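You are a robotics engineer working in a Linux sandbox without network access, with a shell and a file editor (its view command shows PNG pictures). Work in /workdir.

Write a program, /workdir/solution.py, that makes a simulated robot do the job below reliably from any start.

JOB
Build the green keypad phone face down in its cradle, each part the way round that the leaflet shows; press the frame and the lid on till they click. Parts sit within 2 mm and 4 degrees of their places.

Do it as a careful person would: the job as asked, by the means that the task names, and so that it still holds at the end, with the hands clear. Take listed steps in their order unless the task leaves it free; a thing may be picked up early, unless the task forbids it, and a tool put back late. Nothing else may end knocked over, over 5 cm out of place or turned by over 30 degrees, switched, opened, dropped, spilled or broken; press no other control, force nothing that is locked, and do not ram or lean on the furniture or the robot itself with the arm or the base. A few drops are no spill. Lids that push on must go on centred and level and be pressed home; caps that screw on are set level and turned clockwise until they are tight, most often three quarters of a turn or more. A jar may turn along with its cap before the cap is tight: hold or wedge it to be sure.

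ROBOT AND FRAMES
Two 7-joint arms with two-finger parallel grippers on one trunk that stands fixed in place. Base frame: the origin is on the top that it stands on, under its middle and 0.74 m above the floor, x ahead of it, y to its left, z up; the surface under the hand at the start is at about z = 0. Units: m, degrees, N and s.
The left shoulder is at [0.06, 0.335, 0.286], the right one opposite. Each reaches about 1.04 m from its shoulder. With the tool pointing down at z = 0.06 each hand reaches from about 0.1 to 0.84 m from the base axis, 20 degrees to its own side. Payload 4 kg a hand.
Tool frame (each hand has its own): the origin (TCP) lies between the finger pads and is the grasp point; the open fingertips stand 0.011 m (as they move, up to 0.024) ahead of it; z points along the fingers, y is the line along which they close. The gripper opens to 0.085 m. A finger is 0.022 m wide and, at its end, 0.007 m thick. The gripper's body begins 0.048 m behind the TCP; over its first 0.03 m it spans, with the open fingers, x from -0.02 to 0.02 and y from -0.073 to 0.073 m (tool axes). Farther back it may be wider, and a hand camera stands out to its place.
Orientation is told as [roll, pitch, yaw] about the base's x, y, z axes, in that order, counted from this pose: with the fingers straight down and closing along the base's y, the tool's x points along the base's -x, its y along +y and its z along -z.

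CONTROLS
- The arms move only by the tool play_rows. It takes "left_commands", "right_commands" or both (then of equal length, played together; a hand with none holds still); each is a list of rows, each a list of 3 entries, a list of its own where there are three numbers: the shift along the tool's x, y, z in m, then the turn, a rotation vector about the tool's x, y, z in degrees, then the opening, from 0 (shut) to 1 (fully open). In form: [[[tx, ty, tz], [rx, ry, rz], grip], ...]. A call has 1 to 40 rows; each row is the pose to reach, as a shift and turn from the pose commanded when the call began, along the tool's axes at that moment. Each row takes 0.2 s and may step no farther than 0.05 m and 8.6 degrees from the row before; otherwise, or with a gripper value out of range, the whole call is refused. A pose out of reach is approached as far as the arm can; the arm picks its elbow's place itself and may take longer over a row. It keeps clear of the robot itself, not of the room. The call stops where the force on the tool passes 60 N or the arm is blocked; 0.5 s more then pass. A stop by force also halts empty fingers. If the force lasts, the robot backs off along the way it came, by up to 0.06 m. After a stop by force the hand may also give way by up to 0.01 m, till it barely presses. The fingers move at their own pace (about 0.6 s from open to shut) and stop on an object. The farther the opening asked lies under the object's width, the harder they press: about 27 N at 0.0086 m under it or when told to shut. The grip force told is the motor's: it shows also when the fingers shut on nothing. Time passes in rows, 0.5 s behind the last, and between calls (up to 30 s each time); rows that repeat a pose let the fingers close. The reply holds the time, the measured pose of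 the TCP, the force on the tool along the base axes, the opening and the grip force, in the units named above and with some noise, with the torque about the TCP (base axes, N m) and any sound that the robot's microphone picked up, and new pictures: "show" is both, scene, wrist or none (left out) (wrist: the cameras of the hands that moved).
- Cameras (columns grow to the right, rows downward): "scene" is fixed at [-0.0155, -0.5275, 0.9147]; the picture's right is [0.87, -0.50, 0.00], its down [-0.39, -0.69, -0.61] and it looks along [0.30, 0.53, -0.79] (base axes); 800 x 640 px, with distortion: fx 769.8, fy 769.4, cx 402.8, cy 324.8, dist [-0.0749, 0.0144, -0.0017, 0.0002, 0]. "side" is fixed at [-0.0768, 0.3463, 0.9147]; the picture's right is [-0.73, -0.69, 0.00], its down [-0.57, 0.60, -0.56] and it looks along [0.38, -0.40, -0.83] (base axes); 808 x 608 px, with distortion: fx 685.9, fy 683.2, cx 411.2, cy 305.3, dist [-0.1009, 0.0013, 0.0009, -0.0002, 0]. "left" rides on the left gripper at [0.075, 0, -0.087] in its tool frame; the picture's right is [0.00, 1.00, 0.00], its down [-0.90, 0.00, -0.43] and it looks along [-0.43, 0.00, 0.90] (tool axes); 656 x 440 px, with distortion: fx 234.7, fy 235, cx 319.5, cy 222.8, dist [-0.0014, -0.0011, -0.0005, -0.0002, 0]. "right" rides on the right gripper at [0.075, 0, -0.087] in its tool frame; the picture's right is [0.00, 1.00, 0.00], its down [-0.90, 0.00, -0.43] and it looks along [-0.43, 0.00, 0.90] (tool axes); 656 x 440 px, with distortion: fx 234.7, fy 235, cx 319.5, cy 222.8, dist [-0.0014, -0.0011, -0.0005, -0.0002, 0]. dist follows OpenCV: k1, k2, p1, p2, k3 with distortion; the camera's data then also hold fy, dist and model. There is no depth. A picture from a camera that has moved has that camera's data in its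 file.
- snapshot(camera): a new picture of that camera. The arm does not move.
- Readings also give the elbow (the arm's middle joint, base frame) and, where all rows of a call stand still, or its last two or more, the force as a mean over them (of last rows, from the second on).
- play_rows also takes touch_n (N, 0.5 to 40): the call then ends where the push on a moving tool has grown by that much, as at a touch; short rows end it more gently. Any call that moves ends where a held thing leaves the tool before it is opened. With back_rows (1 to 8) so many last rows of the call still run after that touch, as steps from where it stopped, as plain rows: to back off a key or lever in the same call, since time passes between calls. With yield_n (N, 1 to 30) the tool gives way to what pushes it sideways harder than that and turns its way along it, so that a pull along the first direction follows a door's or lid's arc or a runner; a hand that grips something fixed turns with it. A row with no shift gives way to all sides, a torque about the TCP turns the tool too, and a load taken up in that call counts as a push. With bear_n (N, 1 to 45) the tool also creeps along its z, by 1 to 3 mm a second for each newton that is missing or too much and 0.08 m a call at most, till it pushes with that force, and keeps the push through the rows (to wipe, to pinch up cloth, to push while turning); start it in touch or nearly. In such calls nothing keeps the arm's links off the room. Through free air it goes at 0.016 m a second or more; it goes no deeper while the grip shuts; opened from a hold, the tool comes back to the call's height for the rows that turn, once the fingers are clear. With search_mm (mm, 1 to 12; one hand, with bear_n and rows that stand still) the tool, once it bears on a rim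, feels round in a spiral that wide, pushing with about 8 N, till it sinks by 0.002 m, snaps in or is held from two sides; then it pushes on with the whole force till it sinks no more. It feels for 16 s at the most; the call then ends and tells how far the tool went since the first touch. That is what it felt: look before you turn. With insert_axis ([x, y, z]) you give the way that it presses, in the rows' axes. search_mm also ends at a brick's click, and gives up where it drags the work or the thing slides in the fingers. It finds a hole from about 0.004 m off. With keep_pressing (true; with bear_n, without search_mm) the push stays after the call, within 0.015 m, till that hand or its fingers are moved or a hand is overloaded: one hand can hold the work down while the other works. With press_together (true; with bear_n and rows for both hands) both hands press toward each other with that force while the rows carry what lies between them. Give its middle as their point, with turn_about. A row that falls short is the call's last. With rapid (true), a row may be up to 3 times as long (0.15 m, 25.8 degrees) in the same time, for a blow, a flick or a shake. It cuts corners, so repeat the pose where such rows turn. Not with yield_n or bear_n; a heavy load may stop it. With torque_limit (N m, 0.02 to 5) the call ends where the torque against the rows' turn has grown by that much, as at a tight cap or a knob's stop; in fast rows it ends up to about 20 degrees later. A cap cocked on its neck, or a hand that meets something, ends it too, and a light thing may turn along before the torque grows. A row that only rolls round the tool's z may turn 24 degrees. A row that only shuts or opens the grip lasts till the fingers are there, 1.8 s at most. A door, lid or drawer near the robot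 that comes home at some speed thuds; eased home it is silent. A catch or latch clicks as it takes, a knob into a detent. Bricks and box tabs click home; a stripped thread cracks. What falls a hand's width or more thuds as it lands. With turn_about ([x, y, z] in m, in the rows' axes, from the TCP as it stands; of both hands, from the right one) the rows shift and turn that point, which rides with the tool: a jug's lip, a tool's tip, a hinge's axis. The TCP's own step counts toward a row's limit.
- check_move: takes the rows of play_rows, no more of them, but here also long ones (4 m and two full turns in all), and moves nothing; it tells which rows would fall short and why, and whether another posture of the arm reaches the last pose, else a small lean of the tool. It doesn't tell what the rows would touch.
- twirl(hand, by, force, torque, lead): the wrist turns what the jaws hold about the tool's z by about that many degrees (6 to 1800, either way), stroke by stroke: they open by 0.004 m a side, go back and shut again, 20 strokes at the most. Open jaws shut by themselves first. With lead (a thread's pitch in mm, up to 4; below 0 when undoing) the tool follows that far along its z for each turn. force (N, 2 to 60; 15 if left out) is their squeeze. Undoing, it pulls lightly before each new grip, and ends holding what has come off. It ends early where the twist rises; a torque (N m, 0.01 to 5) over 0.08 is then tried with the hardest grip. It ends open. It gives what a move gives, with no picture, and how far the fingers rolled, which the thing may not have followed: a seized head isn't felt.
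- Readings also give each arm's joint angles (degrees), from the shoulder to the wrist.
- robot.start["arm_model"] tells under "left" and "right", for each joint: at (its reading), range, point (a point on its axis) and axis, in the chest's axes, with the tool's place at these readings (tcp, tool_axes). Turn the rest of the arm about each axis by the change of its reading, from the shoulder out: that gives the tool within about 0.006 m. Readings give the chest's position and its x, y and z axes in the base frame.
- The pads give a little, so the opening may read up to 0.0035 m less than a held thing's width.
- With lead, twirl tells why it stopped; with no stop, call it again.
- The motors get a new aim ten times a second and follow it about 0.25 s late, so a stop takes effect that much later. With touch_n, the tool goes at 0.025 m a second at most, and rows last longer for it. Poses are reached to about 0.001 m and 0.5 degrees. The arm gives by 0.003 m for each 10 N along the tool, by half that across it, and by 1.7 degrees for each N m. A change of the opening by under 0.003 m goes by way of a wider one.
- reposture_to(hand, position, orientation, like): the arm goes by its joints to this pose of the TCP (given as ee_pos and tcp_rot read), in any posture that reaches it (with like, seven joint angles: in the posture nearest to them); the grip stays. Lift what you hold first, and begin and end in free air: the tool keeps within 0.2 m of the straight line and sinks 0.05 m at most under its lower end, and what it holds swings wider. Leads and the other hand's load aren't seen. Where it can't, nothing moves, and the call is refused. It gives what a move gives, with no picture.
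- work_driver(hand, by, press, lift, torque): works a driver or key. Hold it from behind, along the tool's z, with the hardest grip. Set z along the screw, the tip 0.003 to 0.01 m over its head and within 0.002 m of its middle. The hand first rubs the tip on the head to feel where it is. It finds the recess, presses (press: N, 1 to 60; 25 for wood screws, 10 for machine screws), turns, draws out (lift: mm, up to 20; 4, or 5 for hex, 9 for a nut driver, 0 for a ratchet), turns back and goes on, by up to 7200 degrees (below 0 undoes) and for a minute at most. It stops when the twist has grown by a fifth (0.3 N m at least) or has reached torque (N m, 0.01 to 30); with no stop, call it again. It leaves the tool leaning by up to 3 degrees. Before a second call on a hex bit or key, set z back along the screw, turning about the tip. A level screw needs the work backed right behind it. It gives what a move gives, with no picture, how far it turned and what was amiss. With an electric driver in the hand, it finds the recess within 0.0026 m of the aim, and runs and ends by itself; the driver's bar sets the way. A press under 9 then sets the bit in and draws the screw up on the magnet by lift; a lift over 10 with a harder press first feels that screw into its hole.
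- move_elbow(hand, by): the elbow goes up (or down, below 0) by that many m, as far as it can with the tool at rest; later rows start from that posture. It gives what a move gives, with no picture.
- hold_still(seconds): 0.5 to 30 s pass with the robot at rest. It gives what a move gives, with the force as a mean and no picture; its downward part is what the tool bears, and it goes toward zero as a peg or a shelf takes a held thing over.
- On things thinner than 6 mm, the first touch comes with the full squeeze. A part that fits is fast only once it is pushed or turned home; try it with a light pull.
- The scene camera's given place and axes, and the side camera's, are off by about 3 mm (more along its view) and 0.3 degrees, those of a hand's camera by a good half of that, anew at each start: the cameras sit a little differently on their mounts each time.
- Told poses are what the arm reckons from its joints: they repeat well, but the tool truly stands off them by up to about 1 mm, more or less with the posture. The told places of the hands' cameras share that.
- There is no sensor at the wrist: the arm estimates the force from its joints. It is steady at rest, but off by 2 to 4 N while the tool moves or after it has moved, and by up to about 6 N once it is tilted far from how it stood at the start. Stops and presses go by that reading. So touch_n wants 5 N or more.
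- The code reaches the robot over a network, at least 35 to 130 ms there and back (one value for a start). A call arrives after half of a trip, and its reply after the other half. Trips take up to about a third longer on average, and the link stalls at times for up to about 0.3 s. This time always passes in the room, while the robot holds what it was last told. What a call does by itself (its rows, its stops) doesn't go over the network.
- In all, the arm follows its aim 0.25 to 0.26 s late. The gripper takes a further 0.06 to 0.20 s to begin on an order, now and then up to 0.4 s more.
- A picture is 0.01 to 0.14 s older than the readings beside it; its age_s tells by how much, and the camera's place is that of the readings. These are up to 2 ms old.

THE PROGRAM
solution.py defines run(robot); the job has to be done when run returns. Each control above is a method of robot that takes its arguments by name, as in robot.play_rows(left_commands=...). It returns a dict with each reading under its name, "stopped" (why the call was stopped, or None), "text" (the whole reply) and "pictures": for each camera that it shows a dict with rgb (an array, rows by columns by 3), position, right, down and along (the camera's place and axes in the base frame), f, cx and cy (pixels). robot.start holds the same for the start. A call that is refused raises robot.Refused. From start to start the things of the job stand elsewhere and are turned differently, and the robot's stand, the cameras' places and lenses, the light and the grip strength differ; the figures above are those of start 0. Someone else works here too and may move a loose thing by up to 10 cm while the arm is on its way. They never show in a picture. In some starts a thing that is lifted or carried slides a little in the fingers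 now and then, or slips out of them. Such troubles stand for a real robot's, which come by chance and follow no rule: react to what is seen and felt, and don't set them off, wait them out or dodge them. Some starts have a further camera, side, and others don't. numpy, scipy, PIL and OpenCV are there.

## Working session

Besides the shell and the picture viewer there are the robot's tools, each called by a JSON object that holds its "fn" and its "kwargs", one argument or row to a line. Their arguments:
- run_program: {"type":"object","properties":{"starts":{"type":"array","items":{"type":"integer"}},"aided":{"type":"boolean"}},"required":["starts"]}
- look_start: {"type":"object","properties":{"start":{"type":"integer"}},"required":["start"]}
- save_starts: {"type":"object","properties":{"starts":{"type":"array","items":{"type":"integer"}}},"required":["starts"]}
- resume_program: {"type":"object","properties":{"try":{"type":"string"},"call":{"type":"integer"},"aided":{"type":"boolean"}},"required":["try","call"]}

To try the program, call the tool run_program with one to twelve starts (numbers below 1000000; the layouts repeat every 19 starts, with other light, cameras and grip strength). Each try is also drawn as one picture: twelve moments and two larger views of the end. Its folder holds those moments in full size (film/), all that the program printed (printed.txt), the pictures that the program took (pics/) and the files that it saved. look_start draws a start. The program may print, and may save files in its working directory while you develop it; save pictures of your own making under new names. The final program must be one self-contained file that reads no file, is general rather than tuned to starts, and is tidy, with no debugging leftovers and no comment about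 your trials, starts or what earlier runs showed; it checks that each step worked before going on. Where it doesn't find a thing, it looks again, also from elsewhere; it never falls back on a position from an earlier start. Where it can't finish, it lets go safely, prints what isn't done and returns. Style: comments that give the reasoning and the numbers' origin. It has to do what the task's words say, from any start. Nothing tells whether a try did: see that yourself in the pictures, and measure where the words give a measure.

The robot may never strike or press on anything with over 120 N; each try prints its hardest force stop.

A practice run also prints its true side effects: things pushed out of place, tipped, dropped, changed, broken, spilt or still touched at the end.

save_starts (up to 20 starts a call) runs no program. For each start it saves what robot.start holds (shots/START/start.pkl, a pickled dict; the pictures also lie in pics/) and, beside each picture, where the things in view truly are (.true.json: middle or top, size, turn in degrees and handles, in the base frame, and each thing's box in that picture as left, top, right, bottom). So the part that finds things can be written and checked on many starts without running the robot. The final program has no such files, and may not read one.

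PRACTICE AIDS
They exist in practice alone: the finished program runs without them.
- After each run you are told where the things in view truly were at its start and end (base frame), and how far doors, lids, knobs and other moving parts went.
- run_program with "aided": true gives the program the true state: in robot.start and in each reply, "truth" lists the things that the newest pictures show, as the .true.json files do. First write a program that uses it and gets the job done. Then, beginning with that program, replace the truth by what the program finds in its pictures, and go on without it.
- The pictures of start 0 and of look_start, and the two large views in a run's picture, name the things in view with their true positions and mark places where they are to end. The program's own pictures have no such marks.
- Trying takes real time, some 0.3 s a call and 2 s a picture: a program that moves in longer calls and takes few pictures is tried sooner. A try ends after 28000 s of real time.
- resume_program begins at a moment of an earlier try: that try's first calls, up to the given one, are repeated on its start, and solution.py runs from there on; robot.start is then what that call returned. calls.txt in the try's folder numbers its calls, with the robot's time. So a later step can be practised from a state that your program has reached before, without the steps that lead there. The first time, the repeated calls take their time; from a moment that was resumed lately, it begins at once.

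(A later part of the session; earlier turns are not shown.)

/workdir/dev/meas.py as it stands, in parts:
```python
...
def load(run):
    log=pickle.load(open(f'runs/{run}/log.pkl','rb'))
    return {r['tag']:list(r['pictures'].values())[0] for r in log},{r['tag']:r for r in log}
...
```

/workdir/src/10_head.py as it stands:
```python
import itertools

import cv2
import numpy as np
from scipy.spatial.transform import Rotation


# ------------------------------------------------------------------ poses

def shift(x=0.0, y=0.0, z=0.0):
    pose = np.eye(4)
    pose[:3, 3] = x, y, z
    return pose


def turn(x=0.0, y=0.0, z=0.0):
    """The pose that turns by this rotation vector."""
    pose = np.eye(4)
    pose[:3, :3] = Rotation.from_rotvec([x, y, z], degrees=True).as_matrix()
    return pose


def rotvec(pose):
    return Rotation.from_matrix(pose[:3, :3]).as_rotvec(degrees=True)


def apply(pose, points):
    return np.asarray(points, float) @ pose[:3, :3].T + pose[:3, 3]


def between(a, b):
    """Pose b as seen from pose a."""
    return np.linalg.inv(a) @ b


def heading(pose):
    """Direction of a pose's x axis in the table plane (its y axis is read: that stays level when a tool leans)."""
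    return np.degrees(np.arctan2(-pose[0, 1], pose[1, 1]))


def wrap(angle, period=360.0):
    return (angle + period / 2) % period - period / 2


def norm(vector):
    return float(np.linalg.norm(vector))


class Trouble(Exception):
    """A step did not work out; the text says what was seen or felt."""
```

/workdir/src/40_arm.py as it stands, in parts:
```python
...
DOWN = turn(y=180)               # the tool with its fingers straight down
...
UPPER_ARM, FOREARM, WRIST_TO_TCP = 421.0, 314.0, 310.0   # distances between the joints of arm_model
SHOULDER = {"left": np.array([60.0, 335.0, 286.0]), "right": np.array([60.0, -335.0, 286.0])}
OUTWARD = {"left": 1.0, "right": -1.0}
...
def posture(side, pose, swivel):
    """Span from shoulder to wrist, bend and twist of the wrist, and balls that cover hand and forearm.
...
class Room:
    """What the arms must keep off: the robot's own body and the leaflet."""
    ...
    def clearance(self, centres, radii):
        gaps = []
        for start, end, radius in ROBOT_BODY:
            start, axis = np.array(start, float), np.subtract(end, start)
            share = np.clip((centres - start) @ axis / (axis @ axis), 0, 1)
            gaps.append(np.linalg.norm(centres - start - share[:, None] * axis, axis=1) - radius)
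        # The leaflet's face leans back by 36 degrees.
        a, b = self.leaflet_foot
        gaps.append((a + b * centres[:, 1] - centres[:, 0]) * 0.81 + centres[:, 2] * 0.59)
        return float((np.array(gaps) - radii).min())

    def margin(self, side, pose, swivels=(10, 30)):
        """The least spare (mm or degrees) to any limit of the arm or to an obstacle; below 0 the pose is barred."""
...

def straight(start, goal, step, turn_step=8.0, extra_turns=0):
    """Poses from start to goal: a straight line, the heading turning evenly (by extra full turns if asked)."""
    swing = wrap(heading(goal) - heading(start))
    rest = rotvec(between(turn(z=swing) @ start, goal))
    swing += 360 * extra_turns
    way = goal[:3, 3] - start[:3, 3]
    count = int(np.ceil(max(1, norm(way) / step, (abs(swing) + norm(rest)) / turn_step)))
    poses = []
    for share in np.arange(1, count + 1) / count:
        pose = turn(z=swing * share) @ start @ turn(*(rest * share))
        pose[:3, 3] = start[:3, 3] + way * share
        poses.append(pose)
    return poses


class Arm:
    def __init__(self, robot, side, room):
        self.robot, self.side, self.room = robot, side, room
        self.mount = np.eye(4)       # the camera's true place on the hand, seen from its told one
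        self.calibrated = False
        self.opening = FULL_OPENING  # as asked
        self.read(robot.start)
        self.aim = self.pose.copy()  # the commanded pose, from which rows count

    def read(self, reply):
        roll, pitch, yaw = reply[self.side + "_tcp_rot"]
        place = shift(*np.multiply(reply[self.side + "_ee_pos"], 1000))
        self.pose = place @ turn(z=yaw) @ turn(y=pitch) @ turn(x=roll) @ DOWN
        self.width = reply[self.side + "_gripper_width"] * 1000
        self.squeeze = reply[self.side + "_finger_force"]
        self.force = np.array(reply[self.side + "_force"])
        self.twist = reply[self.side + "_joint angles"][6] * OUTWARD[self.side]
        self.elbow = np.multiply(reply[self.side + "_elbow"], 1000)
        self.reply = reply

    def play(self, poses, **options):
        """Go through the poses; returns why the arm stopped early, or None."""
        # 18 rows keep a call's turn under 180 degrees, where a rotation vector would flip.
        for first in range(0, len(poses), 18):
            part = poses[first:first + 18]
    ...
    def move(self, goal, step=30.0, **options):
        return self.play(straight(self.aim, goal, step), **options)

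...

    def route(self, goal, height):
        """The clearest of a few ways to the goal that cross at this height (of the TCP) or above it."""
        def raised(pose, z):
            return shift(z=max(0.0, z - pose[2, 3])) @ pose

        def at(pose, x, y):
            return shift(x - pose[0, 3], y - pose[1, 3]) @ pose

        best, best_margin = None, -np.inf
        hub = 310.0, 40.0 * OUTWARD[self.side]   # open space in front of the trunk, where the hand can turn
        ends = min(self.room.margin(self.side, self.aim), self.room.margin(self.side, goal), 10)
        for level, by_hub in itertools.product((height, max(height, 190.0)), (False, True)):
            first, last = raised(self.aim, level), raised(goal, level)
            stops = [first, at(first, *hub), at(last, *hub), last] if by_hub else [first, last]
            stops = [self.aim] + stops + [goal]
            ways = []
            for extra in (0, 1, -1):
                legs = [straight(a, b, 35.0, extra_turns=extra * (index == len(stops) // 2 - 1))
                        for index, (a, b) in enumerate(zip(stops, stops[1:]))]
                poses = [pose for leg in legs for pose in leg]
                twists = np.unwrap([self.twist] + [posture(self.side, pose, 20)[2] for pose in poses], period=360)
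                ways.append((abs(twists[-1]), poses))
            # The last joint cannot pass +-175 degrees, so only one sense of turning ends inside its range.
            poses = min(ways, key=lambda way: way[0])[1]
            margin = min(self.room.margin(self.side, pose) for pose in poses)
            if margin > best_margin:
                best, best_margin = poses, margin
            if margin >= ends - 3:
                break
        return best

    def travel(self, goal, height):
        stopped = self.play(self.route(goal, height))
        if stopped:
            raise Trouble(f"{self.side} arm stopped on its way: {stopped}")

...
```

```bash
cd /workdir; python3 - <<'E'
s=open('src/40_arm.py').read()
a=s.index('def straight('); b=s.index('class Arm:')
s=s[:a]+'''def straight(start, goal, step, turn_step=8.0, extra_turns=0):
    """Poses from start to goal: a straight line, the heading turning evenly (by extra full turns if asked)."""
    swing = wrap(heading(goal) - heading(start))
    rest = rotvec(between(turn(z=swing) @ start, goal))
    swing += 360 * extra_turns
    way = goal[:3, 3] - start[:3, 3]
    count = int(np.ceil(max(1, norm(way) / step, (abs(swing) + norm(rest)) / turn_step)))
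    poses = []
    for share in np.arange(1, count + 1) / count:
        pose = turn(z=swing * share) @ start @ turn(*(rest * share))
        pose[:3, 3] = start[:3, 3] + way * share
        poses.append(pose)
    return poses


def arc(side, start, goal, extra_turns=0):
    """Like straight, but the wrist swings round the shoulder, so that it never comes nearer than at the ends."""
    def wrist_spot(pose):
        x, y, _ = apply(pose, [0, 0, -WRIST_TO_TCP]) - SHOULDER[side]
        return complex(x, y)

    first, last = np.log(wrist_spot(start)), np.log(wrist_spot(goal))
    for step in (36.0, 28.0, 20.0, 12.0):
        poses = straight(start, goal, step, step * 2 / 9, extra_turns)
        for index, pose in enumerate(poses, 1):
            offset = np.exp(first + (last - first) * index / len(poses)) - wrist_spot(pose)
            pose[:2, 3] += offset.real, offset.imag
        if max(norm(b[:3, 3] - a[:3, 3]) for a, b in zip([start] + poses, poses)) < 45:   # a row may step 50 mm
            break
    return poses


def upright(pose):
    """The pose with the same wrist spot, heading and height whose fingers point straight down."""
    x, y, _ = apply(pose, [0, 0, -WRIST_TO_TCP])
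    return shift(x, y, pose[2, 3]) @ turn(z=heading(pose)) @ DOWN


'''+s[b:]
a=s.index('    def route('); b=s.index('    def travel(')
s=s[:a]+'''    def route(self, goal, height):
        """The clearest of a few ways to the goal that cross at this height (of the TCP) or above it."""
        def raised(pose, z):
            return shift(z=max(0.0, z - pose[2, 3])) @ pose

        def at_hub(pose):   # open space in front of the trunk, where the hand can turn
            return shift(320.0, 30.0 * OUTWARD[self.side], pose[2, 3]) @ turn(z=heading(pose)) @ DOWN

        best, best_margin = None, -np.inf
        enough = min(self.room.margin(self.side, self.aim) - 3, self.room.margin(self.side, goal) - 3, 10)
        for level, detour in itertools.product((height, max(height, 170.0)), range(3)):
            outward, homeward = [self.aim, raised(self.aim, level)], [raised(goal, level), goal]
            if detour >= 1:
                outward, homeward = outward + [upright(outward[-1])], [upright(homeward[0])] + homeward
            if detour == 2:
                outward, homeward = outward + [at_hub(outward[-1])], [at_hub(homeward[0])] + homeward
            stops = outward + homeward
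            ways = []
            for extra in (0, 1, -1):
                poses = [pose for index, (a, b) in enumerate(zip(stops, stops[1:])) if not np.allclose(a, b)
                         for pose in arc(self.side, a, b, extra * (index == len(outward) - 1))] or [goal]
                twists = np.unwrap([self.twist] + [posture(self.side, pose, 20)[2] for pose in poses], period=360)
                ways.append((abs(twists[-1]), poses))
            # The last joint cannot pass +-175 degrees, so only one sense of turning ends inside its range.
            poses = min(ways, key=lambda way: way[0])[1]
            margin = min(self.room.margin(self.side, pose) for pose in poses)
            if margin > best_margin:
                best, best_margin = poses, margin
            if margin >= enough:
                break
        return best

'''+s[b:]
s=s.replace('''        gaps.append((a + b * centres[:, 1] - centres[:, 0]) * 0.81 + centres[:, 2] * 0.59)
''','''        gaps.append((a + b * centres[:, 1] - centres[:, 0]) * 0.81 + centres[:, 2] * 0.59)
        # Things on the table are up to 25 mm high; only the fingers (the first four balls) go down among them.
        gaps.append(np.r_[[np.inf] * 4, centres[4:, 2] - 20])
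''')
open('src/40_arm.py','w').write(s)
E
cat > dev/collect.py <<'E'

import pickle, time
NAMES=['front shell','earpiece','small display','rubber keypad','logic board','middle frame','vibration motor','square camera','round loudspeaker','slim battery','battery lid']
def run(robot):
    room=Room(); arms={s:Arm(robot,s,room) for s in ('left','right')}
    T={}; log=[]
    def upd(r):
        for t in r.get('truth',[]): T[t['name']]=t
    upd(robot.start)
    def shot(a,tag):
        r=robot.snapshot(camera=a.side); upd(r)
        log.append(dict(tag=tag,side=a.side,pic=r['pictures'][a.side],pose=a.pose.copy(),w=a.width,truth=dict(T),q=a.reply[a.side+'_joint angles']))
        q=a.reply[a.side+'_joint angles']
        if q[1]<3 or max(abs(q[0]),abs(q[2]),abs(q[4]),abs(q[6]))>160: print('odd',tag,a.side,a.pose[:3,3].round(0),q)
    def park(a):
        o=OUTWARD[a.side]; go(a,shift(250,650*o,170)@turn(z=180+50*o)@DOWN,150)
    def go(a,P,h):
        try: a.travel(P,h); return True
        except Trouble as e: print('TROUBLE',str(e)[:70],a.reply[a.side+'_joint angles'],P[:3,3].round(),a.pose[:3,3].round()); return False
    L,R=arms['left'],arms['right']
    for y in (-140,-410): go(R,shift(345,y,170)@turn(z=-90)@DOWN,170); shot(R,f'survey{y}')
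    park(R)
    for y in (310,70): go(L,shift(345,y,170)@turn(z=90)@DOWN,170); shot(L,f'survey{y}')
    lf=T['keypad phone leaflet']; b=-np.tan(np.radians(lf['yaw']+90)); room.leaflet_foot=(lf['centre'][0]*1000-97-b*lf['centre'][1]*1000,b)
    cr=(np.array(T['front parts board']['centre'])+T['rear parts board']['centre'])*500+[25,0,0]
    plans={'left':[],'right':[]}
    for n in NAMES:
        t=T[n]; P=shift(*(np.array(t['centre'])*1000))@turn(z=t['yaw']+90); c=[]
        for side in arms:
            for tilt in (0,10,-10,20,-20,30,-30,40,-40):
              for flip in (180,0):
                for off in ((0,20,-20) if t['size'][1]>0.1 else (0,)):
                    G=P@shift(off)@turn(y=tilt)@turn(z=flip)@DOWN@shift(z=-22); K=shift(z=35)@G
                    m=min(room.margin(side,G),room.margin(side,K))
                    under=G[2,0]<-0.1
                    if m>0: c.append((abs(tilt)+abs(off)*0.5+15*under+3*(flip==0)+max(0,12-m)*3-min(m,40)*0.1,side,tilt,flip,off,round(m),G,K))
        if not c: print('NO PLAN',n); continue
        b=min(c,key=lambda x:x[0]); plans[b[1]].append((n,b[6],b[7]))
        if b[2] or b[5]<12: print('plan',n,b[1:6])
    for side in ('left','right'):
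        a=arms[side]; o=OUTWARD[side]
        for i,(yaw,dx,z) in enumerate(((90*o,0,75),(180,-50,65))):
            P=shift(cr[0]+dx,cr[1]+60*o*(i==0),z)@turn(z=yaw)@DOWN
            if room.margin(side,P)>0 and go(a,P,75): shot(a,f'cradle{i}')
        for n,G,K in plans[side]:
            if go(a,K,80):
                shot(a,n)
                S=max([K@shift(y=d) for d in (60,-60)],key=lambda S:room.margin(side,S))
                if room.margin(side,S)>0 and go(a,S,0): shot(a,n+'/side'); go(a,K,0)
                if n in ('earpiece','square camera','logic board','small display'):
                    st=a.move(shift(z=8)@G,10,touch_n=8)
                    if st: print('low',n,st[:60])
                    shot(a,n+'/low'); a.move(K)
        park(a)
    print('t',a.reply['t'])
    pickle.dump(log,open('log.pkl','wb'))
E
cat src/10_head.py src/40_arm.py dev/collect.py > solution.py; df -h /workdir | tail -1
```

```text
/dev/vda        252G  1.7G   80G   3% /
```

{"fn": "run_program", "kwargs": {
  "starts": [12,4,1,15,18,8],
  "aided": true
}}

```text
start 12: the program ran to its end; ended at 137 s after 95 calls; force stops 0; side effects: none; picture: runs/007_start12/film.png
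truly, at the start (base frame, m): front shell middle [0.267, 0.133, 0.019], turned -77.0 degrees; rubber keypad middle [0.145, 0.105, 0.017], turned -77.0 degrees; small display middle [0.165, 0.014, 0.017], turned -77.0 degrees; earpiece middle [0.166, -0.309, 0.017], turned -97.0 degrees; logic board middle [0.287, 0.041, 0.017], turned -77.0 degrees; round loudspeaker middle [0.211, -0.314, 0.018], turned -97.0 degrees; square camera middle [0.205, -0.37, 0.018], turned -97.0 degrees; vibration motor middle [0.16, -0.365, 0.018], turned -97.0 degrees; slim battery middle [0.193, -0.25, 0.018], turned -97.0 degrees; middle frame middle [0.123, -0.454, 0.01], turned -40.0 degrees; battery lid middle [0.284, -0.457, 0.009], turned -154.0 degrees; front parts board middle [0.233, 0.077, 0.008], turned -77.0 degrees; keypad phone leaflet middle [0.55, -0.222, 0.133], turned -99.0 degrees; rear parts board middle [0.266, -0.316, 0.008], turned -97.0 degrees
truly, at the end (base frame, m): front shell middle [0.267, 0.133, 0.019], turned -77.0 degrees; rubber keypad middle [0.145, 0.105, 0.017], turned -77.0 degrees; small display middle [0.165, 0.014, 0.017], turned -77.0 degrees; earpiece middle [0.166, -0.309, 0.017], turned -97.0 degrees; logic board middle [0.287, 0.041, 0.017], turned -77.0 degrees; round loudspeaker middle [0.211, -0.314, 0.018], turned -97.0 degrees; square camera middle [0.205, -0.37, 0.018], turned -97.0 degrees; vibration motor middle [0.16, -0.365, 0.018], turned -97.0 degrees; slim battery middle [0.193, -0.25, 0.018], turned -97.0 degrees; middle frame middle [0.123, -0.454, 0.01], turned -40.0 degrees; battery lid middle [0.284, -0.457, 0.009], turned -154.0 degrees; camera rest middle [0.3, 0.64, 0.008], turned -90.0 degrees; pink phone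 body middle [0.24, -0.815, 0.019], turned -90.0 degrees; orange phone cover middle [0.35, 0.5, 0.031], turned -90.0 degrees; phone parts board middle [0.24, -0.815, 0.008], turned -90.0 degrees; white phone screen middle [0.34, -0.815, 0.016], turned -90.0 degrees
TROUBLE right arm stopped on its way: the hand did not reach its pose [22.8, 16.6, -4.9, 115.0, -5.0, 49.3, 60.8] [ 345. -140.  170.] [ 359. -147.  173.]
TROUBLE right arm stopped on its way: the hand did not reach its pose [-4.8, 6.0, 6.8, 125.9, 3.4, 44.0, 104.4] [ 345. -410.  170.] [ 353. -403.  186.]
plan earpiece ('right', 30, 0, 0, 14)
plan middle frame ('right', -40, 180, 0, 20)
plan vibration motor ('right', 30, 0, 0, 11)
plan square camera ('right', 20, 0, 0, 16)
plan battery lid ('right', 0, 180, 0, 11)
t 136.6

start 4: the program ran to its end; ended at 113 s after 87 calls; force stops 0; side effects: none; picture: runs/007_start4/film.png
truly, at the start (base frame, m): front shell middle [0.253, 0.177, 0.019], turned -66.0 degrees; rubber keypad middle [0.139, 0.125, 0.017], turned -66.0 degrees; small display middle [0.178, 0.04, 0.017], turned -66.0 degrees; earpiece middle [0.2, -0.259, 0.017], turned -90.0 degrees; logic board middle [0.292, 0.091, 0.017], turned -66.0 degrees; round loudspeaker middle [0.245, -0.259, 0.018], turned -90.0 degrees; square camera middle [0.245, -0.315, 0.018], turned -90.0 degrees; vibration motor middle [0.2, -0.315, 0.018], turned -90.0 degrees; slim battery middle [0.22, -0.197, 0.018], turned -90.0 degrees; middle frame middle [0.378, -0.213, 0.014], turned -81.0 degrees; battery lid middle [0.054, -0.152, 0.004], turned 167.0 degrees; keypad phone leaflet middle [0.572, -0.108, 0.133], turned -90.0 degrees; rear parts board middle [0.3, -0.255, 0.008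], turned -90.0 degrees; front parts board middle [0.232, 0.115, 0.008], turned -66.0 degrees
truly, at the end (base frame, m): front shell middle [0.253, 0.177, 0.019], turned -66.0 degrees; rubber keypad middle [0.139, 0.125, 0.017], turned -66.0 degrees; small display middle [0.178, 0.04, 0.017], turned -66.0 degrees; earpiece middle [0.2, -0.259, 0.017], turned -90.0 degrees; logic board middle [0.292, 0.091, 0.017], turned -66.0 degrees; round loudspeaker middle [0.245, -0.259, 0.018], turned -90.0 degrees; square camera middle [0.245, -0.315, 0.018], turned -90.0 degrees; vibration motor middle [0.2, -0.315, 0.018], turned -90.0 degrees; slim battery middle [0.22, -0.197, 0.018], turned -90.0 degrees; middle frame middle [0.378, -0.213, 0.014], turned -81.0 degrees; battery lid middle [0.054, -0.152, 0.004], turned 167.0 degrees; camera rest middle [0.25, 0.69, 0.008], turned -90.0 degrees; orange phone cover middle [0.3, 0.55, 0.031], turned -90.0 degrees; white phone screen middle [0.29, -0.765, 0.016], turned -90.0 degrees; pink phone body middle [0.19, -0.765, 0.019], turned -90.0 degrees; phone parts board middle [0.19, -0.765, 0.008], turned -90.0 degrees
plan vibration motor ('left', 0, 180, 0, 7)
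TROUBLE left arm stopped on its way: the hand did not reach its pose [83.1, 60.0, 22.2, 52.2, -20.2, 71.1, -66.1] [ 200. -315.   75.] [ 231. -302.   80.]
t 112.9

start 1: the program ran to its end; ended at 130 s after 97 calls; force stops 0; side effects: none; picture: runs/007_start1/film.png
truly, at the start (base frame, m): front shell middle [0.314, 0.35, 0.019], turned -86.0 degrees; rubber keypad middle [0.189, 0.341, 0.017], turned -86.0 degrees; small display middle [0.196, 0.247, 0.017], turned -86.0 degrees; earpiece middle [0.263, -0.125, 0.017], turned -86.0 degrees; logic board middle [0.321, 0.256, 0.017], turned -86.0 degrees; round loudspeaker middle [0.308, -0.122, 0.018], turned -86.0 degrees; square camera middle [0.311, -0.178, 0.018], turned -86.0 degrees; vibration motor middle [0.267, -0.181, 0.018], turned -86.0 degrees; slim battery middle [0.278, -0.062, 0.018], turned -86.0 degrees; middle frame middle [0.413, -0.021, 0.014], turned 82.0 degrees; battery lid middle [0.115, -0.149, 0.004], turned 45.0 degrees; rear parts board middle [0.362, -0.114, 0.008], turned -86.0 degrees; keypad phone leaflet middle [0.614, 0.046, 0.133], turned -88.0 degrees; red scrap tray middle [0.31, 0.545, 0.011], turned -90.0 degrees; front parts board middle [0.273, 0.3, 0.008], turned -86.0 degrees; camera bracket middle [0.397, 0.7, 0.024], turned -90.0 degrees
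truly, at the end (base frame, m): front shell middle [0.314, 0.35, 0.019], turned -86.0 degrees; rubber keypad middle [0.189, 0.341, 0.017], turned -86.0 degrees; small display middle [0.196, 0.247, 0.017], turned -86.0 degrees; earpiece middle [0.263, -0.125, 0.017], turned -86.0 degrees; logic board middle [0.321, 0.256, 0.017], turned -86.0 degrees; round loudspeaker middle [0.308, -0.122, 0.018], turned -86.0 degrees; square camera middle [0.311, -0.178, 0.018], turned -86.0 degrees; vibration motor middle [0.267, -0.181, 0.018], turned -86.0 degrees; slim battery middle [0.278, -0.062, 0.018], turned -86.0 degrees; middle frame middle [0.413, -0.021, 0.014], turned 82.0 degrees; battery lid middle [0.115, -0.149, 0.004], turned 45.0 degrees; pink phone body middle [0.24, -0.615, 0.019], turned -90.0 degrees; phone parts board middle [0.24, -0.615, 0.008], turned -90.0 degrees; white phone screen middle [0.34, -0.615, 0.016], turned -90.0 degrees; orange phone cover middle [0.35, 0.7, 0.031], turned -90.0 degrees; black rubber pad middle [0.14, -0.615, 0.018], turned -90.0 degrees
plan rubber keypad ('right', 10, 180, 0, 13)
t 130.3

start 15: the program ran to its end; ended at 116 s after 90 calls; force stops 0; side effects: none; picture: runs/007_start15/film.png
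truly, at the start (base frame, m): front shell middle [0.353, 0.148, 0.019], turned -86.0 degrees; rubber keypad middle [0.228, 0.14, 0.017], turned -86.0 degrees; small display middle [0.234, 0.046, 0.017], turned -86.0 degrees; earpiece middle [0.246, -0.319, 0.017], turned -105.0 degrees; logic board middle [0.359, 0.054, 0.017], turned -86.0 degrees; round loudspeaker middle [0.29, -0.331, 0.018], turned -105.0 degrees; square camera middle [0.275, -0.385, 0.018], turned -105.0 degrees; vibration motor middle [0.232, -0.373, 0.018], turned -105.0 degrees; slim battery middle [0.281, -0.264, 0.018], turned -105.0 degrees; middle frame middle [0.168, -0.447, 0.006], turned 58.0 degrees; battery lid middle [0.219, -0.137, 0.004], turned -1.0 degrees; keypad phone leaflet middle [0.598, -0.125, 0.133], turned -90.0 degrees; rear parts board middle [0.344, -0.341, 0.008], turned -105.0 degrees; front parts board middle [0.311, 0.098, 0.008], turned -86.0 degrees
truly, at the end (base frame, m): front shell middle [0.353, 0.148, 0.019], turned -86.0 degrees; rubber keypad middle [0.228, 0.14, 0.017], turned -86.0 degrees; small display middle [0.234, 0.046, 0.017], turned -86.0 degrees; earpiece middle [0.246, -0.319, 0.017], turned -105.0 degrees; logic board middle [0.359, 0.054, 0.017], turned -86.0 degrees; round loudspeaker middle [0.29, -0.331, 0.018], turned -105.0 degrees; square camera middle [0.275, -0.385, 0.018], turned -105.0 degrees; vibration motor middle [0.232, -0.373, 0.018], turned -105.0 degrees; slim battery middle [0.281, -0.264, 0.018], turned -105.0 degrees; middle frame middle [0.168, -0.447, 0.006], turned 58.0 degrees; battery lid middle [0.219, -0.137, 0.004], turned -1.0 degrees; pink phone body middle [0.24, -0.815, 0.019], turned -90.0 degrees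; phone parts board middle [0.24, -0.815, 0.008], turned -90.0 degrees; white phone screen middle [0.34, -0.815, 0.016], turned -90.0 degrees; black rubber pad middle [0.14, -0.815, 0.018], turned -90.0 degrees; red scrap tray middle [0.31, 0.345, 0.011], turned -90.0 degrees
plan middle frame ('right', -20, 180, 0, 19)
plan vibration motor ('left', -10, 180, 0, 15)
plan square camera ('right', 10, 0, 0, 35)
t 115.9

start 18: the program ran to its end; ended at 107 s after 88 calls; force stops 0; side effects: none; picture: runs/007_start18/film.png
truly, at the start (base frame, m): front shell middle [0.268, 0.155, 0.019], turned -115.0 degrees; rubber keypad middle [0.154, 0.207, 0.017], turned -115.0 degrees; small display middle [0.115, 0.121, 0.017], turned -115.0 degrees; earpiece middle [0.215, -0.212, 0.017], turned -98.0 degrees; logic board middle [0.229, 0.07, 0.017], turned -115.0 degrees; round loudspeaker middle [0.26, -0.218, 0.018], turned -98.0 degrees; square camera middle [0.252, -0.274, 0.018], turned -98.0 degrees; vibration motor middle [0.208, -0.268, 0.018], turned -98.0 degrees; slim battery middle [0.243, -0.153, 0.018], turned -98.0 degrees; middle frame middle [0.091, -0.125, 0.006], turned -174.0 degrees; battery lid middle [0.372, -0.312, 0.012], turned 132.0 degrees; keypad phone leaflet middle [0.567, -0.053, 0.133], turned -91.0 degrees; rear parts board middle [0.315, -0.221, 0.008], turned -98.0 degrees; front parts board middle [0.207, 0.131, 0.008], turned -115.0 degrees
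truly, at the end (base frame, m): front shell middle [0.268, 0.155, 0.019], turned -115.0 degrees; rubber keypad middle [0.154, 0.207, 0.017], turned -115.0 degrees; small display middle [0.115, 0.121, 0.017], turned -115.0 degrees; earpiece middle [0.215, -0.212, 0.017], turned -98.0 degrees; logic board middle [0.229, 0.07, 0.017], turned -115.0 degrees; round loudspeaker middle [0.26, -0.218, 0.018], turned -98.0 degrees; square camera middle [0.252, -0.274, 0.018], turned -98.0 degrees; vibration motor middle [0.208, -0.268, 0.018], turned -98.0 degrees; slim battery middle [0.243, -0.153, 0.018], turned -98.0 degrees; middle frame middle [0.091, -0.125, 0.006], turned -174.0 degrees; battery lid middle [0.372, -0.312, 0.012], turned 132.0 degrees; camera rest middle [0.25, 0.69, 0.008], turned -90.0 degrees; orange phone cover middle [0.3, 0.55, 0.031], turned -90.0 degrees; white phone screen middle [0.29, -0.765, 0.016], turned -90.0 degrees; pink phone body middle [0.19, -0.765, 0.019], turned -90.0 degrees; phone parts board middle [0.19, -0.765, 0.008], turned -90.0 degrees
t 106.6

start 8: the program ran to its end; ended at 122 s after 93 calls; force stops 0; side effects: none; picture: runs/007_start8/film.png
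truly, at the start (base frame, m): front shell middle [0.395, 0.286, 0.019], turned -82.0 degrees; rubber keypad middle [0.271, 0.269, 0.017], turned -82.0 degrees; small display middle [0.284, 0.176, 0.017], turned -82.0 degrees; earpiece middle [0.249, -0.16, 0.017], turned -69.0 degrees; logic board middle [0.408, 0.193, 0.017], turned -82.0 degrees; round loudspeaker middle [0.292, -0.144, 0.018], turned -69.0 degrees; square camera middle [0.311, -0.197, 0.018], turned -69.0 degrees; vibration motor middle [0.269, -0.213, 0.018], turned -69.0 degrees; slim battery middle [0.246, -0.095, 0.018], turned -69.0 degrees; middle frame middle [0.125, 0.076, 0.006], turned -12.0 degrees; battery lid middle [0.439, -0.154, 0.012], turned -149.0 degrees; rear parts board middle [0.342, -0.121, 0.008], turned -69.0 degrees; front parts board middle [0.357, 0.233, 0.008], turned -82.0 degrees; keypad phone leaflet middle [0.624, 0.081, 0.133], turned -90.0 degrees; red scrap tray middle [0.31, 0.545, 0.011], turned -90.0 degrees
truly, at the end (base frame, m): front shell middle [0.395, 0.286, 0.019], turned -82.0 degrees; rubber keypad middle [0.271, 0.269, 0.017], turned -82.0 degrees; small display middle [0.284, 0.176, 0.017], turned -82.0 degrees; earpiece middle [0.249, -0.16, 0.017], turned -69.0 degrees; logic board middle [0.408, 0.193, 0.017], turned -82.0 degrees; round loudspeaker middle [0.292, -0.144, 0.018], turned -69.0 degrees; square camera middle [0.311, -0.197, 0.018], turned -69.0 degrees; vibration motor middle [0.269, -0.213, 0.018], turned -69.0 degrees; slim battery middle [0.246, -0.095, 0.018], turned -69.0 degrees; middle frame middle [0.125, 0.076, 0.006], turned -12.0 degrees; battery lid middle [0.439, -0.154, 0.012], turned -149.0 degrees; pink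 phone body middle [0.24, -0.615, 0.019], turned -90.0 degrees; phone parts board middle [0.24, -0.615, 0.008], turned -90.0 degrees; white phone screen middle [0.34, -0.615, 0.016], turned -90.0 degrees; orange phone cover middle [0.35, 0.7, 0.031], turned -90.0 degrees; black rubber pad middle [0.14, -0.615, 0.018], turned -90.0 degrees
t 121.6
```

```bash
cd /workdir; head -12 runs/007_start12/calls.txt | cut -c1-400; python3 - <<'E'
import pickle
for s in (12,4):
    log=pickle.load(open(f'runs/007_start{s}/log.pkl','rb'))
    for l in log: print(s,l['tag'],l['side'],l['pose'][:3,3].round(),l['q'])
E
```

```text
1 4.2 s play_rows
2 8.0 s play_rows
3 8.1 s snapshot
4 10.4 s play_rows
5 10.4 s snapshot
6 14.6 s play_rows
7 15.4 s play_rows
8 18.5 s play_rows
9 18.5 s snapshot
10 20.7 s play_rows
11 20.7 s snapshot
12 23.1 s play_rows
12 survey-140 right [ 359. -147.  173.] [22.8, 16.6, -4.9, 115.0, -5.0, 49.3, 60.8]
12 survey-410 right [ 353. -403.  186.] [-4.8, 6.0, 6.8, 125.9, 3.4, 44.0, 104.4]
12 survey310 left [345. 310. 170.] [7.5, 8.5, 4.2, 126.4, -0.8, 45.1, 87.1]
12 survey70 left [344.  70. 170.] [39.5, 20.3, -3.6, 109.5, 1.7, 50.5, 46.0]
12 cradle0 left [274. -60.  75.] [59.3, 35.8, -2.6, 104.8, 2.4, 39.6, 26.8]
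12 cradle1 left [ 224. -119.   64.] [84.1, 41.0, 22.3, 99.2, -21.0, 43.9, -51.7]
12 front shell left [267. 134.  76.] [61.2, 23.4, 23.1, 134.7, -21.4, 25.4, -33.3]
12 front shell/side left [280.  74.  76.] [68.2, 27.8, 25.4, 125.5, -22.5, 31.2, -38.9]
12 small display left [164.  14.  74.] [90.3, 27.7, 24.9, 126.6, -22.9, 30.1, -60.9]
12 small display/side left [179. -45.  74.] [91.2, 33.1, 26.6, 115.5, -24.0, 36.9, -61.9]
12 small display/low left [165.  14.  47.] [87.5, 31.6, 21.8, 127.8, -27.5, 25.0, -56.5]
12 logic board left [287.  42.  74.] [69.3, 30.5, 24.3, 120.5, -22.4, 33.6, -42.2]
12 logic board/side left [300. -18.  73.] [73.1, 35.6, 25.9, 109.8, -23.2, 40.0, -46.3]
12 logic board/low left [287.  42.  47.] [67.7, 34.0, 22.1, 121.5, -25.7, 29.1, -39.3]
12 round loudspeaker left [ 211. -315.   75.] [84.4, 61.5, 21.5, 49.6, -19.8, 72.0, -60.1]
12 round loudspeaker/side left [ 218. -254.   76.] [84.6, 53.2, 20.9, 68.3, -19.1, 61.8, -55.2]
12 slim battery left [ 193. -250.   76.] [87.8, 52.1, 22.0, 71.1, -20.0, 60.5, -56.5]
12 slim battery/side left [ 200. -190.   75.] [87.0, 45.7, 21.3, 85.4, -19.4, 52.5, -52.5]
12 cradle0 right [ 275. -180.   75.] [33.6, 21.2, -1.8, 137.9, 2.4, 21.3, 52.4]
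12 cradle1 right [ 225. -120.   65.] [68.9, 24.1, 22.6, 138.4, -26.2, 21.5, -23.6]
12 earpiece right [ 176. -310.   72.] [-36.6, 43.4, -51.5, 137.7, 29.9, 47.7, 131.0]
12 earpiece/side right [ 184. -250.   72.] [-25.6, 45.4, -53.9, 135.2, 26.6, 45.8, 121.9]
12 earpiece/low right [ 177. -310.   45.] [-32.7, 47.3, -46.3, 138.5, 35.0, 42.7, 127.6]
12 rubber keypad right [146. 105.  74.] [93.5, 36.9, 22.3, 105.5, -20.4, 41.8, -47.1]
12 rubber keypad/side right [133. 164.  74.] [95.2, 42.2, 22.3, 93.8, -20.1, 48.3, -51.7]
12 middle frame right [ 114. -464.   63.] [-122.1, 42.2, -23.8, 134.7, -5.2, 41.2, 153.8]
12 middle frame/side right [ 159. -503.   63.] [-114.5, 43.6, -26.8, 129.1, -9.5, 42.6, 148.0]
12 vibration motor right [ 170. -366.   72.] [-44.1, 39.8, -44.3, 137.7, 30.8, 49.1, 144.5]
12 vibration motor/side right [ 163. -426.   72.] [-54.9, 39.2, -41.9, 135.8, 35.7, 52.7, 153.8]
12 square camera right [ 212. -371.   74.] [-46.7, 34.5, -47.0, 138.0, 33.1, 44.0, 144.1]
12 square camera/side right [ 205. -430.   74.] [-57.6, 34.2, -44.4, 135.8, 36.2, 46.5, 155.6]
12 square camera/low right [ 212. -370.   48.] [-42.0, 38.6, -41.1, 139.2, 38.5, 38.6, 139.8]
12 battery lid right [ 284. -457.   66.] [-8.4, 23.6, 27.3, 140.2, -29.8, 21.3, -2.4]
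12 battery lid/side right [ 338. -430.   66.] [2.4, 26.8, 29.0, 133.5, -29.4, 26.0, -13.2]
4 survey-140 right [ 344. -140.  170.] [57.0, 16.0, 29.2, 118.2, -10.4, 48.3, 68.2]
4 survey-410 right [ 344. -410.  170.] [19.5, 11.1, 41.6, 125.9, -10.3, 46.3, 118.8]
4 survey310 left [345. 310. 171.] [4.1, 8.5, 0.9, 126.4, -0.7, 45.1, 87.1]
4 survey70 left [345.  70. 170.] [37.4, 20.4, -6.3, 109.6, 2.9, 50.3, 44.8]
4 cradle0 left [291. -10.  75.] [51.4, 33.1, -6.0, 111.3, 5.5, 36.0, 29.2]
4 cradle1 left [242. -70.  65.] [78.9, 37.1, 19.8, 106.9, -18.9, 39.2, -47.9]
4 earpiece left [ 200. -259.   74.] [86.1, 53.4, 20.2, 68.1, -18.3, 61.7, -64.7]
4 earpiece/side left [ 200. -199.   75.] [87.1, 46.7, 21.2, 83.4, -19.2, 53.4, -60.3]
4 earpiece/low left [ 200. -259.   47.] [86.3, 55.5, 20.4, 69.2, -19.7, 58.7, -63.7]
4 logic board left [292.  91.  75.] [64.4, 27.6, 24.9, 126.6, -23.0, 30.0, -46.1]
4 logic board/side left [317.  36.  74.] [66.9, 32.6, 25.2, 116.1, -22.6, 36.2, -50.8]
4 logic board/low left [292.  91.  47.] [60.9, 31.5, 20.5, 127.8, -26.0, 24.7, -43.5]
4 middle frame left [ 378. -213.   71.] [69.5, 57.0, 23.1, 61.2, -21.1, 65.7, -56.3]
4 middle frame/side left [ 368. -154.   71.] [69.3, 50.0, 22.5, 77.2, -20.5, 56.7, -51.6]
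4 square camera left [ 246. -315.   75.] [81.2, 62.8, 21.8, 46.6, -20.1, 73.4, -64.9]
4 square camera/side left [ 246. -255.   75.] [82.1, 54.3, 21.2, 66.2, -19.3, 62.7, -60.3]
4 square camera/low left [ 245. -315.   48.] [81.0, 64.4, 20.6, 48.0, -19.7, 70.2, -64.9]
4 round loudspeaker left [ 245. -259.   75.] [82.4, 54.8, 21.8, 65.1, -19.8, 63.4, -60.3]
4 round loudspeaker/side left [ 245. -199.   75.] [82.2, 48.0, 21.2, 80.4, -19.2, 55.0, -56.4]
4 slim battery left [ 220. -197.   75.] [84.5, 46.9, 20.6, 82.7, -18.6, 53.6, -58.9]
4 slim battery/side left [ 220. -137.   75.] [84.3, 41.2, 21.3, 95.7, -19.2, 46.7, -54.6]
4 battery lid left [  54. -152.   60.] [86.9, 40.9, -5.7, 97.7, 5.7, 41.7, 7.4]
4 battery lid/side left [  -4. -139.   60.] [94.1, 40.1, -5.4, 99.7, 5.6, 40.5, 0.3]
4 cradle0 right [ 291. -130.   75.] [64.2, 26.2, 30.7, 131.4, -27.7, 28.7, 78.8]
4 cradle1 right [241. -70.  64.] [94.3, 36.1, 55.1, 130.8, -50.9, 38.5, -1.1]
4 front shell right [252. 177.  75.] [95.2, 52.9, 49.0, 84.9, -43.1, 62.4, -12.8]
4 front shell/side right [277. 122.  76.] [92.6, 48.6, 48.5, 94.2, -42.1, 57.1, -5.7]
4 small display right [177.  40.  74.] [106.9, 39.1, 50.7, 117.1, -43.6, 44.9, -5.3]
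4 small display/side right [202. -15.  73.] [101.0, 34.8, 49.7, 125.0, -43.3, 39.5, 3.2]
4 small display/low right [178.  39.  46.] [104.2, 41.9, 46.8, 118.2, -47.5, 41.2, -2.2]
4 rubber keypad right [139. 125.  74.] [109.7, 44.7, 47.1, 102.5, -40.9, 51.8, -20.0]
4 rubber keypad/side right [163.  69.  73.] [106.5, 39.7, 46.3, 112.5, -40.6, 45.6, -12.7]
```

View /workdir/runs/007_start4/film.png

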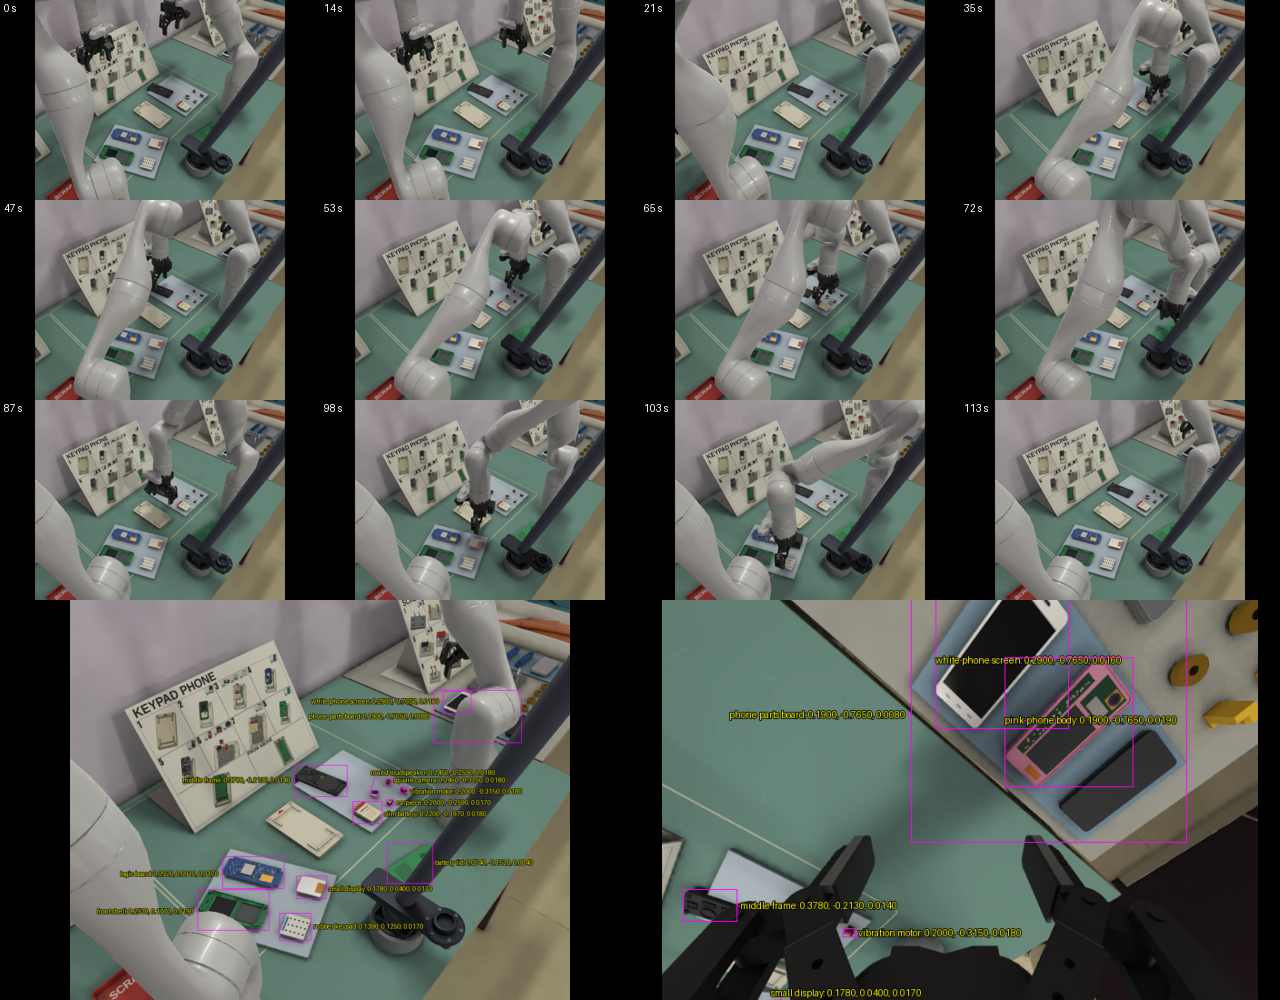

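```bash
cd /workdir; cat > dev/t1.py <<'E'

def run(robot):
    room=Room(); arms={s:Arm(robot,s,room) for s in ('left','right')}
    L,R=arms['left'],arms['right']
    print(L.pose[:3,3],R.pose[:3,3],R.reply['right_joint angles'])
    def go(a,P,h):
        try: a.travel(P,h); return True
        except Trouble as e:
            print('TROUBLE',a.reply['text'][:900])
            d=between(a.aim,P); r=robot.check_move(**{a.side+'_commands':[[(d[:3,3]/1000).tolist(),rotvec(d).tolist(),1]]}); print('CHECK',r['text'])
            print('again',a.move(P),a.pose[:3,3]); return False
    for y in (-140,-410): go(R,shift(345,y,170)@turn(z=-90)@DOWN,170)
    go(R,shift(250,-650,170)@turn(z=130)@DOWN,150); print(R.reply['right_joint angles'],R.elbow)
    go(L,shift(300,-100,75)@turn(z=180)@DOWN,150)
    go(L,shift(200,-315,75)@turn(z=180)@DOWN,75)
E
cat src/10_head.py src/40_arm.py dev/t1.py > solution.py
```

```text
(no output)
```

{"fn": "run_program", "kwargs": {
  "starts": [12,4]
}}

```text
start 12: the program ran to its end; ended at 25 s after 11 calls; force stops 0; side effects: none; picture: runs/008_start12/film.png
truly, at the start (base frame, m): front shell middle [0.267, 0.133, 0.019], turned -77.0 degrees; rubber keypad middle [0.145, 0.105, 0.017], turned -77.0 degrees; small display middle [0.165, 0.014, 0.017], turned -77.0 degrees; earpiece middle [0.166, -0.309, 0.017], turned -97.0 degrees; logic board middle [0.287, 0.041, 0.017], turned -77.0 degrees; round loudspeaker middle [0.211, -0.314, 0.018], turned -97.0 degrees; square camera middle [0.205, -0.37, 0.018], turned -97.0 degrees; vibration motor middle [0.16, -0.365, 0.018], turned -97.0 degrees; slim battery middle [0.193, -0.25, 0.018], turned -97.0 degrees; middle frame middle [0.123, -0.454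, 0.01], turned -40.0 degrees; battery lid middle [0.284, -0.457, 0.009], turned -154.0 degrees; front parts board middle [0.233, 0.077, 0.008], turned -77.0 degrees; keypad phone leaflet middle [0.55, -0.222, 0.133], turned -99.0 degrees; rear parts board middle [0.266, -0.316, 0.008], turned -97.0 degrees
truly, at the end (base frame, m): front shell middle [0.267, 0.133, 0.019], turned -77.0 degrees; rubber keypad middle [0.145, 0.105, 0.017], turned -77.0 degrees; small display middle [0.165, 0.014, 0.017], turned -77.0 degrees; earpiece middle [0.166, -0.309, 0.017], turned -97.0 degrees; logic board middle [0.287, 0.041, 0.017], turned -77.0 degrees; round loudspeaker middle [0.211, -0.314, 0.018], turned -97.0 degrees; square camera middle [0.205, -0.37, 0.018], turned -97.0 degrees; vibration motor middle [0.16, -0.365, 0.018], turned -97.0 degrees; slim battery middle [0.193, -0.25, 0.018], turned -97.0 degrees; middle frame middle [0.123, -0.454, 0.01], turned -40.0 degrees; battery lid middle [0.284, -0.457, 0.009], turned -154.0 degrees; rear parts board middle [0.266, -0.316, 0.008], turned -97.0 degrees; pink phone body middle [0.24, -0.815, 0.019], turned -90.0 degrees; phone parts board middle [0.24, -0.815, 0.008], turned -90.0 degrees; white phone screen middle [0.34, -0.815, 0.016], turned -90.0 degrees; black rubber pad middle [0.14, -0.815, 0.018], turned -90.0 degrees
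[376.4 -17.5 269. ] [ 407.4 -455.1  336.3] [23.6, 10.2, 52.8, 93.5, -8.3, 80.4, -149.7]
TROUBLE t: 8.0
left_ee_pos: [0.3585, -0.005, 0.2659]
left_tcp_rot: [1.4, 1.0, -2.8]
left_force: [-25.5, 18.5, 1.6]
left_moment: [-0.49, -0.33, -1.69]
left_gripper_width: 0.0825
left_finger_force: 0.1
left_joint angles: [35.0, 23.8, -19.8, 85.6, 8.4, 73.7, 126.9]
left_elbow: [0.2011, 0.2381, 0.6719]
right_ee_pos: [0.3593, -0.1467, 0.1726]
right_tcp_rot: [-3.4, 4.0, -95.1]
right_force: [26.2, -19.6, -1.6]
right_moment: [2.13, 2.7, -2.35]
right_gripper_width: 0.0853
right_finger_force: 0.0
right_joint angles: [22.8, 16.6, -4.9, 115.0, -5.0, 49.3, 60.8]
right_elbow: [0.1731, -0.2891, 0.6891]
right joints allow a turn about the tool's z of: [310.0, -200.0]
chest position: [0.0001, 0.0002, 0.2858]
chest axes: [[1.0, 0.0, 0.0], [0.0, 1.0, 0.0], [0.0, 0.0, 1.0]]
CHECK every row is in reach
again the hand did not reach its pose [ 341.9 -147.4  166.1]
TROUBLE t: 11.5
left_ee_pos: [0.3763, -0.0174, 0.2689]
left_tcp_rot: [0.0, -0.1, -0.1]
left_force: [-0.4, 0.7, 0.4]
left_moment: [-0.31, 0.12, -0.39]
left_gripper_width: 0.0853
left_finger_force: 0.0
left_joint angles: [35.2, 25.1, -19.0, 82.9, 8.4, 73.3, 125.1]
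left_elbow: [0.208, 0.2331, 0.668]
right_ee_pos: [0.3573, -0.3947, 0.1959]
right_tcp_rot: [2.9, -5.6, -84.8]
right_force: [0.3, 0.5, 0.3]
right_moment: [-0.14, 0.02, -0.01]
right_gripper_width: 0.0853
right_finger_force: 0.1
right_joint angles: [-0.5, 5.3, 7.8, 124.5, 5.6, 46.3, 99.8]
right_elbow: [0.0992, -0.3359, 0.705]
right joints allow a turn about the tool's z of: [280.0, -70.0]
chest position: [0.0001, 0.0002, 0.2858]
chest axes: [[1.0, -0.0001, 0.0], [0.0001, 1.0, 0.0], [0.0, 0.0, 1.0]]
CHECK every row is in reach
again None [ 344.9 -409.9  169.6]
[-23.3, 23.2, 48.5, 113.1, -21.7, 53.3, 32.8] [ 213.3 -403.9  671. ]

start 4: the program ran to its end; ended at 33 s after 10 calls; force stops 0; side effects: none; picture: runs/008_start4/film.png
truly, at the start (base frame, m): front shell middle [0.253, 0.177, 0.019], turned -66.0 degrees; rubber keypad middle [0.139, 0.125, 0.017], turned -66.0 degrees; small display middle [0.178, 0.04, 0.017], turned -66.0 degrees; earpiece middle [0.2, -0.259, 0.017], turned -90.0 degrees; logic board middle [0.292, 0.091, 0.017], turned -66.0 degrees; round loudspeaker middle [0.245, -0.259, 0.018], turned -90.0 degrees; square camera middle [0.245, -0.315, 0.018], turned -90.0 degrees; vibration motor middle [0.2, -0.315, 0.018], turned -90.0 degrees; slim battery middle [0.22, -0.197, 0.018], turned -90.0 degrees; middle frame middle [0.378, -0.213, 0.014], turned -81.0 degrees; battery lid middle [0.054, -0.152, 0.004], turned 167.0 degrees; keypad phone leaflet middle [0.572, -0.108, 0.133], turned -90.0 degrees; rear parts board middle [0.3, -0.255, 0.008], turned -90.0 degrees; front parts board middle [0.232, 0.115, 0.008], turned -66.0 degrees
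truly, at the end (base frame, m): front shell middle [0.253, 0.177, 0.019], turned -66.0 degrees; rubber keypad middle [0.139, 0.125, 0.017], turned -66.0 degrees; small display middle [0.178, 0.04, 0.017], turned -66.0 degrees; earpiece middle [0.2, -0.259, 0.017], turned -90.0 degrees; logic board middle [0.292, 0.091, 0.017], turned -66.0 degrees; round loudspeaker middle [0.245, -0.259, 0.018], turned -90.0 degrees; square camera middle [0.245, -0.315, 0.018], turned -90.0 degrees; vibration motor middle [0.2, -0.315, 0.018], turned -90.0 degrees; slim battery middle [0.22, -0.197, 0.018], turned -90.0 degrees; middle frame middle [0.378, -0.213, 0.014], turned -81.0 degrees; battery lid middle [0.054, -0.152, 0.004], turned 167.0 degrees; rear parts board middle [0.3, -0.255, 0.008], turned -90.0 degrees; white phone screen middle [0.29, -0.765, 0.016], turned -90.0 degrees; pink phone body middle [0.19, -0.765, 0.019], turned -90.0 degrees; phone parts board middle [0.19, -0.765, 0.008], turned -90.0 degrees; black rubber pad middle [0.09, -0.765, 0.018], turned -90.0 degrees
[457.2  42.7 269.5] [ 449.8 -375.1  249.7] [46.8, 32.0, 82.3, 102.0, -32.7, 75.8, -136.9]
[-10.0, 33.3, 73.2, 113.6, -36.8, 61.5, 49.8] [ 291.1 -380.9  634. ]
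TROUBLE t: 31.1
left_ee_pos: [0.2055, -0.3067, 0.0753]
left_tcp_rot: [0.0, 0.0, -179.9]
left_force: [-0.6, -0.4, 1.6]
left_moment: [-0.09, -0.14, 0.06]
left_gripper_width: 0.0853
left_finger_force: 0.0
left_joint angles: [56.3, 79.2, -82.9, 51.0, 77.2, 91.4, -106.9]
left_elbow: [0.2981, -0.007, 0.3707]
left hand out of reach, approached as far as the arm can: row 7 (row 7: the arm would meet the other arm; short by 0.01 m and 0.0 degrees)
right_ee_pos: [0.2498, -0.6501, 0.1703]
right_tcp_rot: [-0.1, -0.1, 130.1]
right_force: [1.3, 1.7, 0.3]
right_moment: [-0.24, 0.31, -0.3]
right_gripper_width: 0.0853
right_finger_force: 0.1
right_joint angles: [-9.9, 33.3, 73.1, 113.6, -36.7, 61.4, 49.8]
right_elbow: [0.2909, -0.3801, 0.6338]
left joints allow a turn about the tool's z of: [140.0, -40.0]
chest position: [0.0001, 0.0001, 0.2857]
chest axes: [[1.0, 0.0, 0.0], [0.0, 1.0, 0.0], [0.0, 0.0, 1.0]]
CHECK left hand would fall short: row 1 (row 1: the arm would meet the other arm; short by 0.01 m and 0.0 degrees; no clear posture reaches the last pose from here; it does with the tool turned by [-11.0, -11.0, 0.0] degrees about the base axes)
again the hand did not reach its pose [ 205.5 -306.7   75.3]
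```

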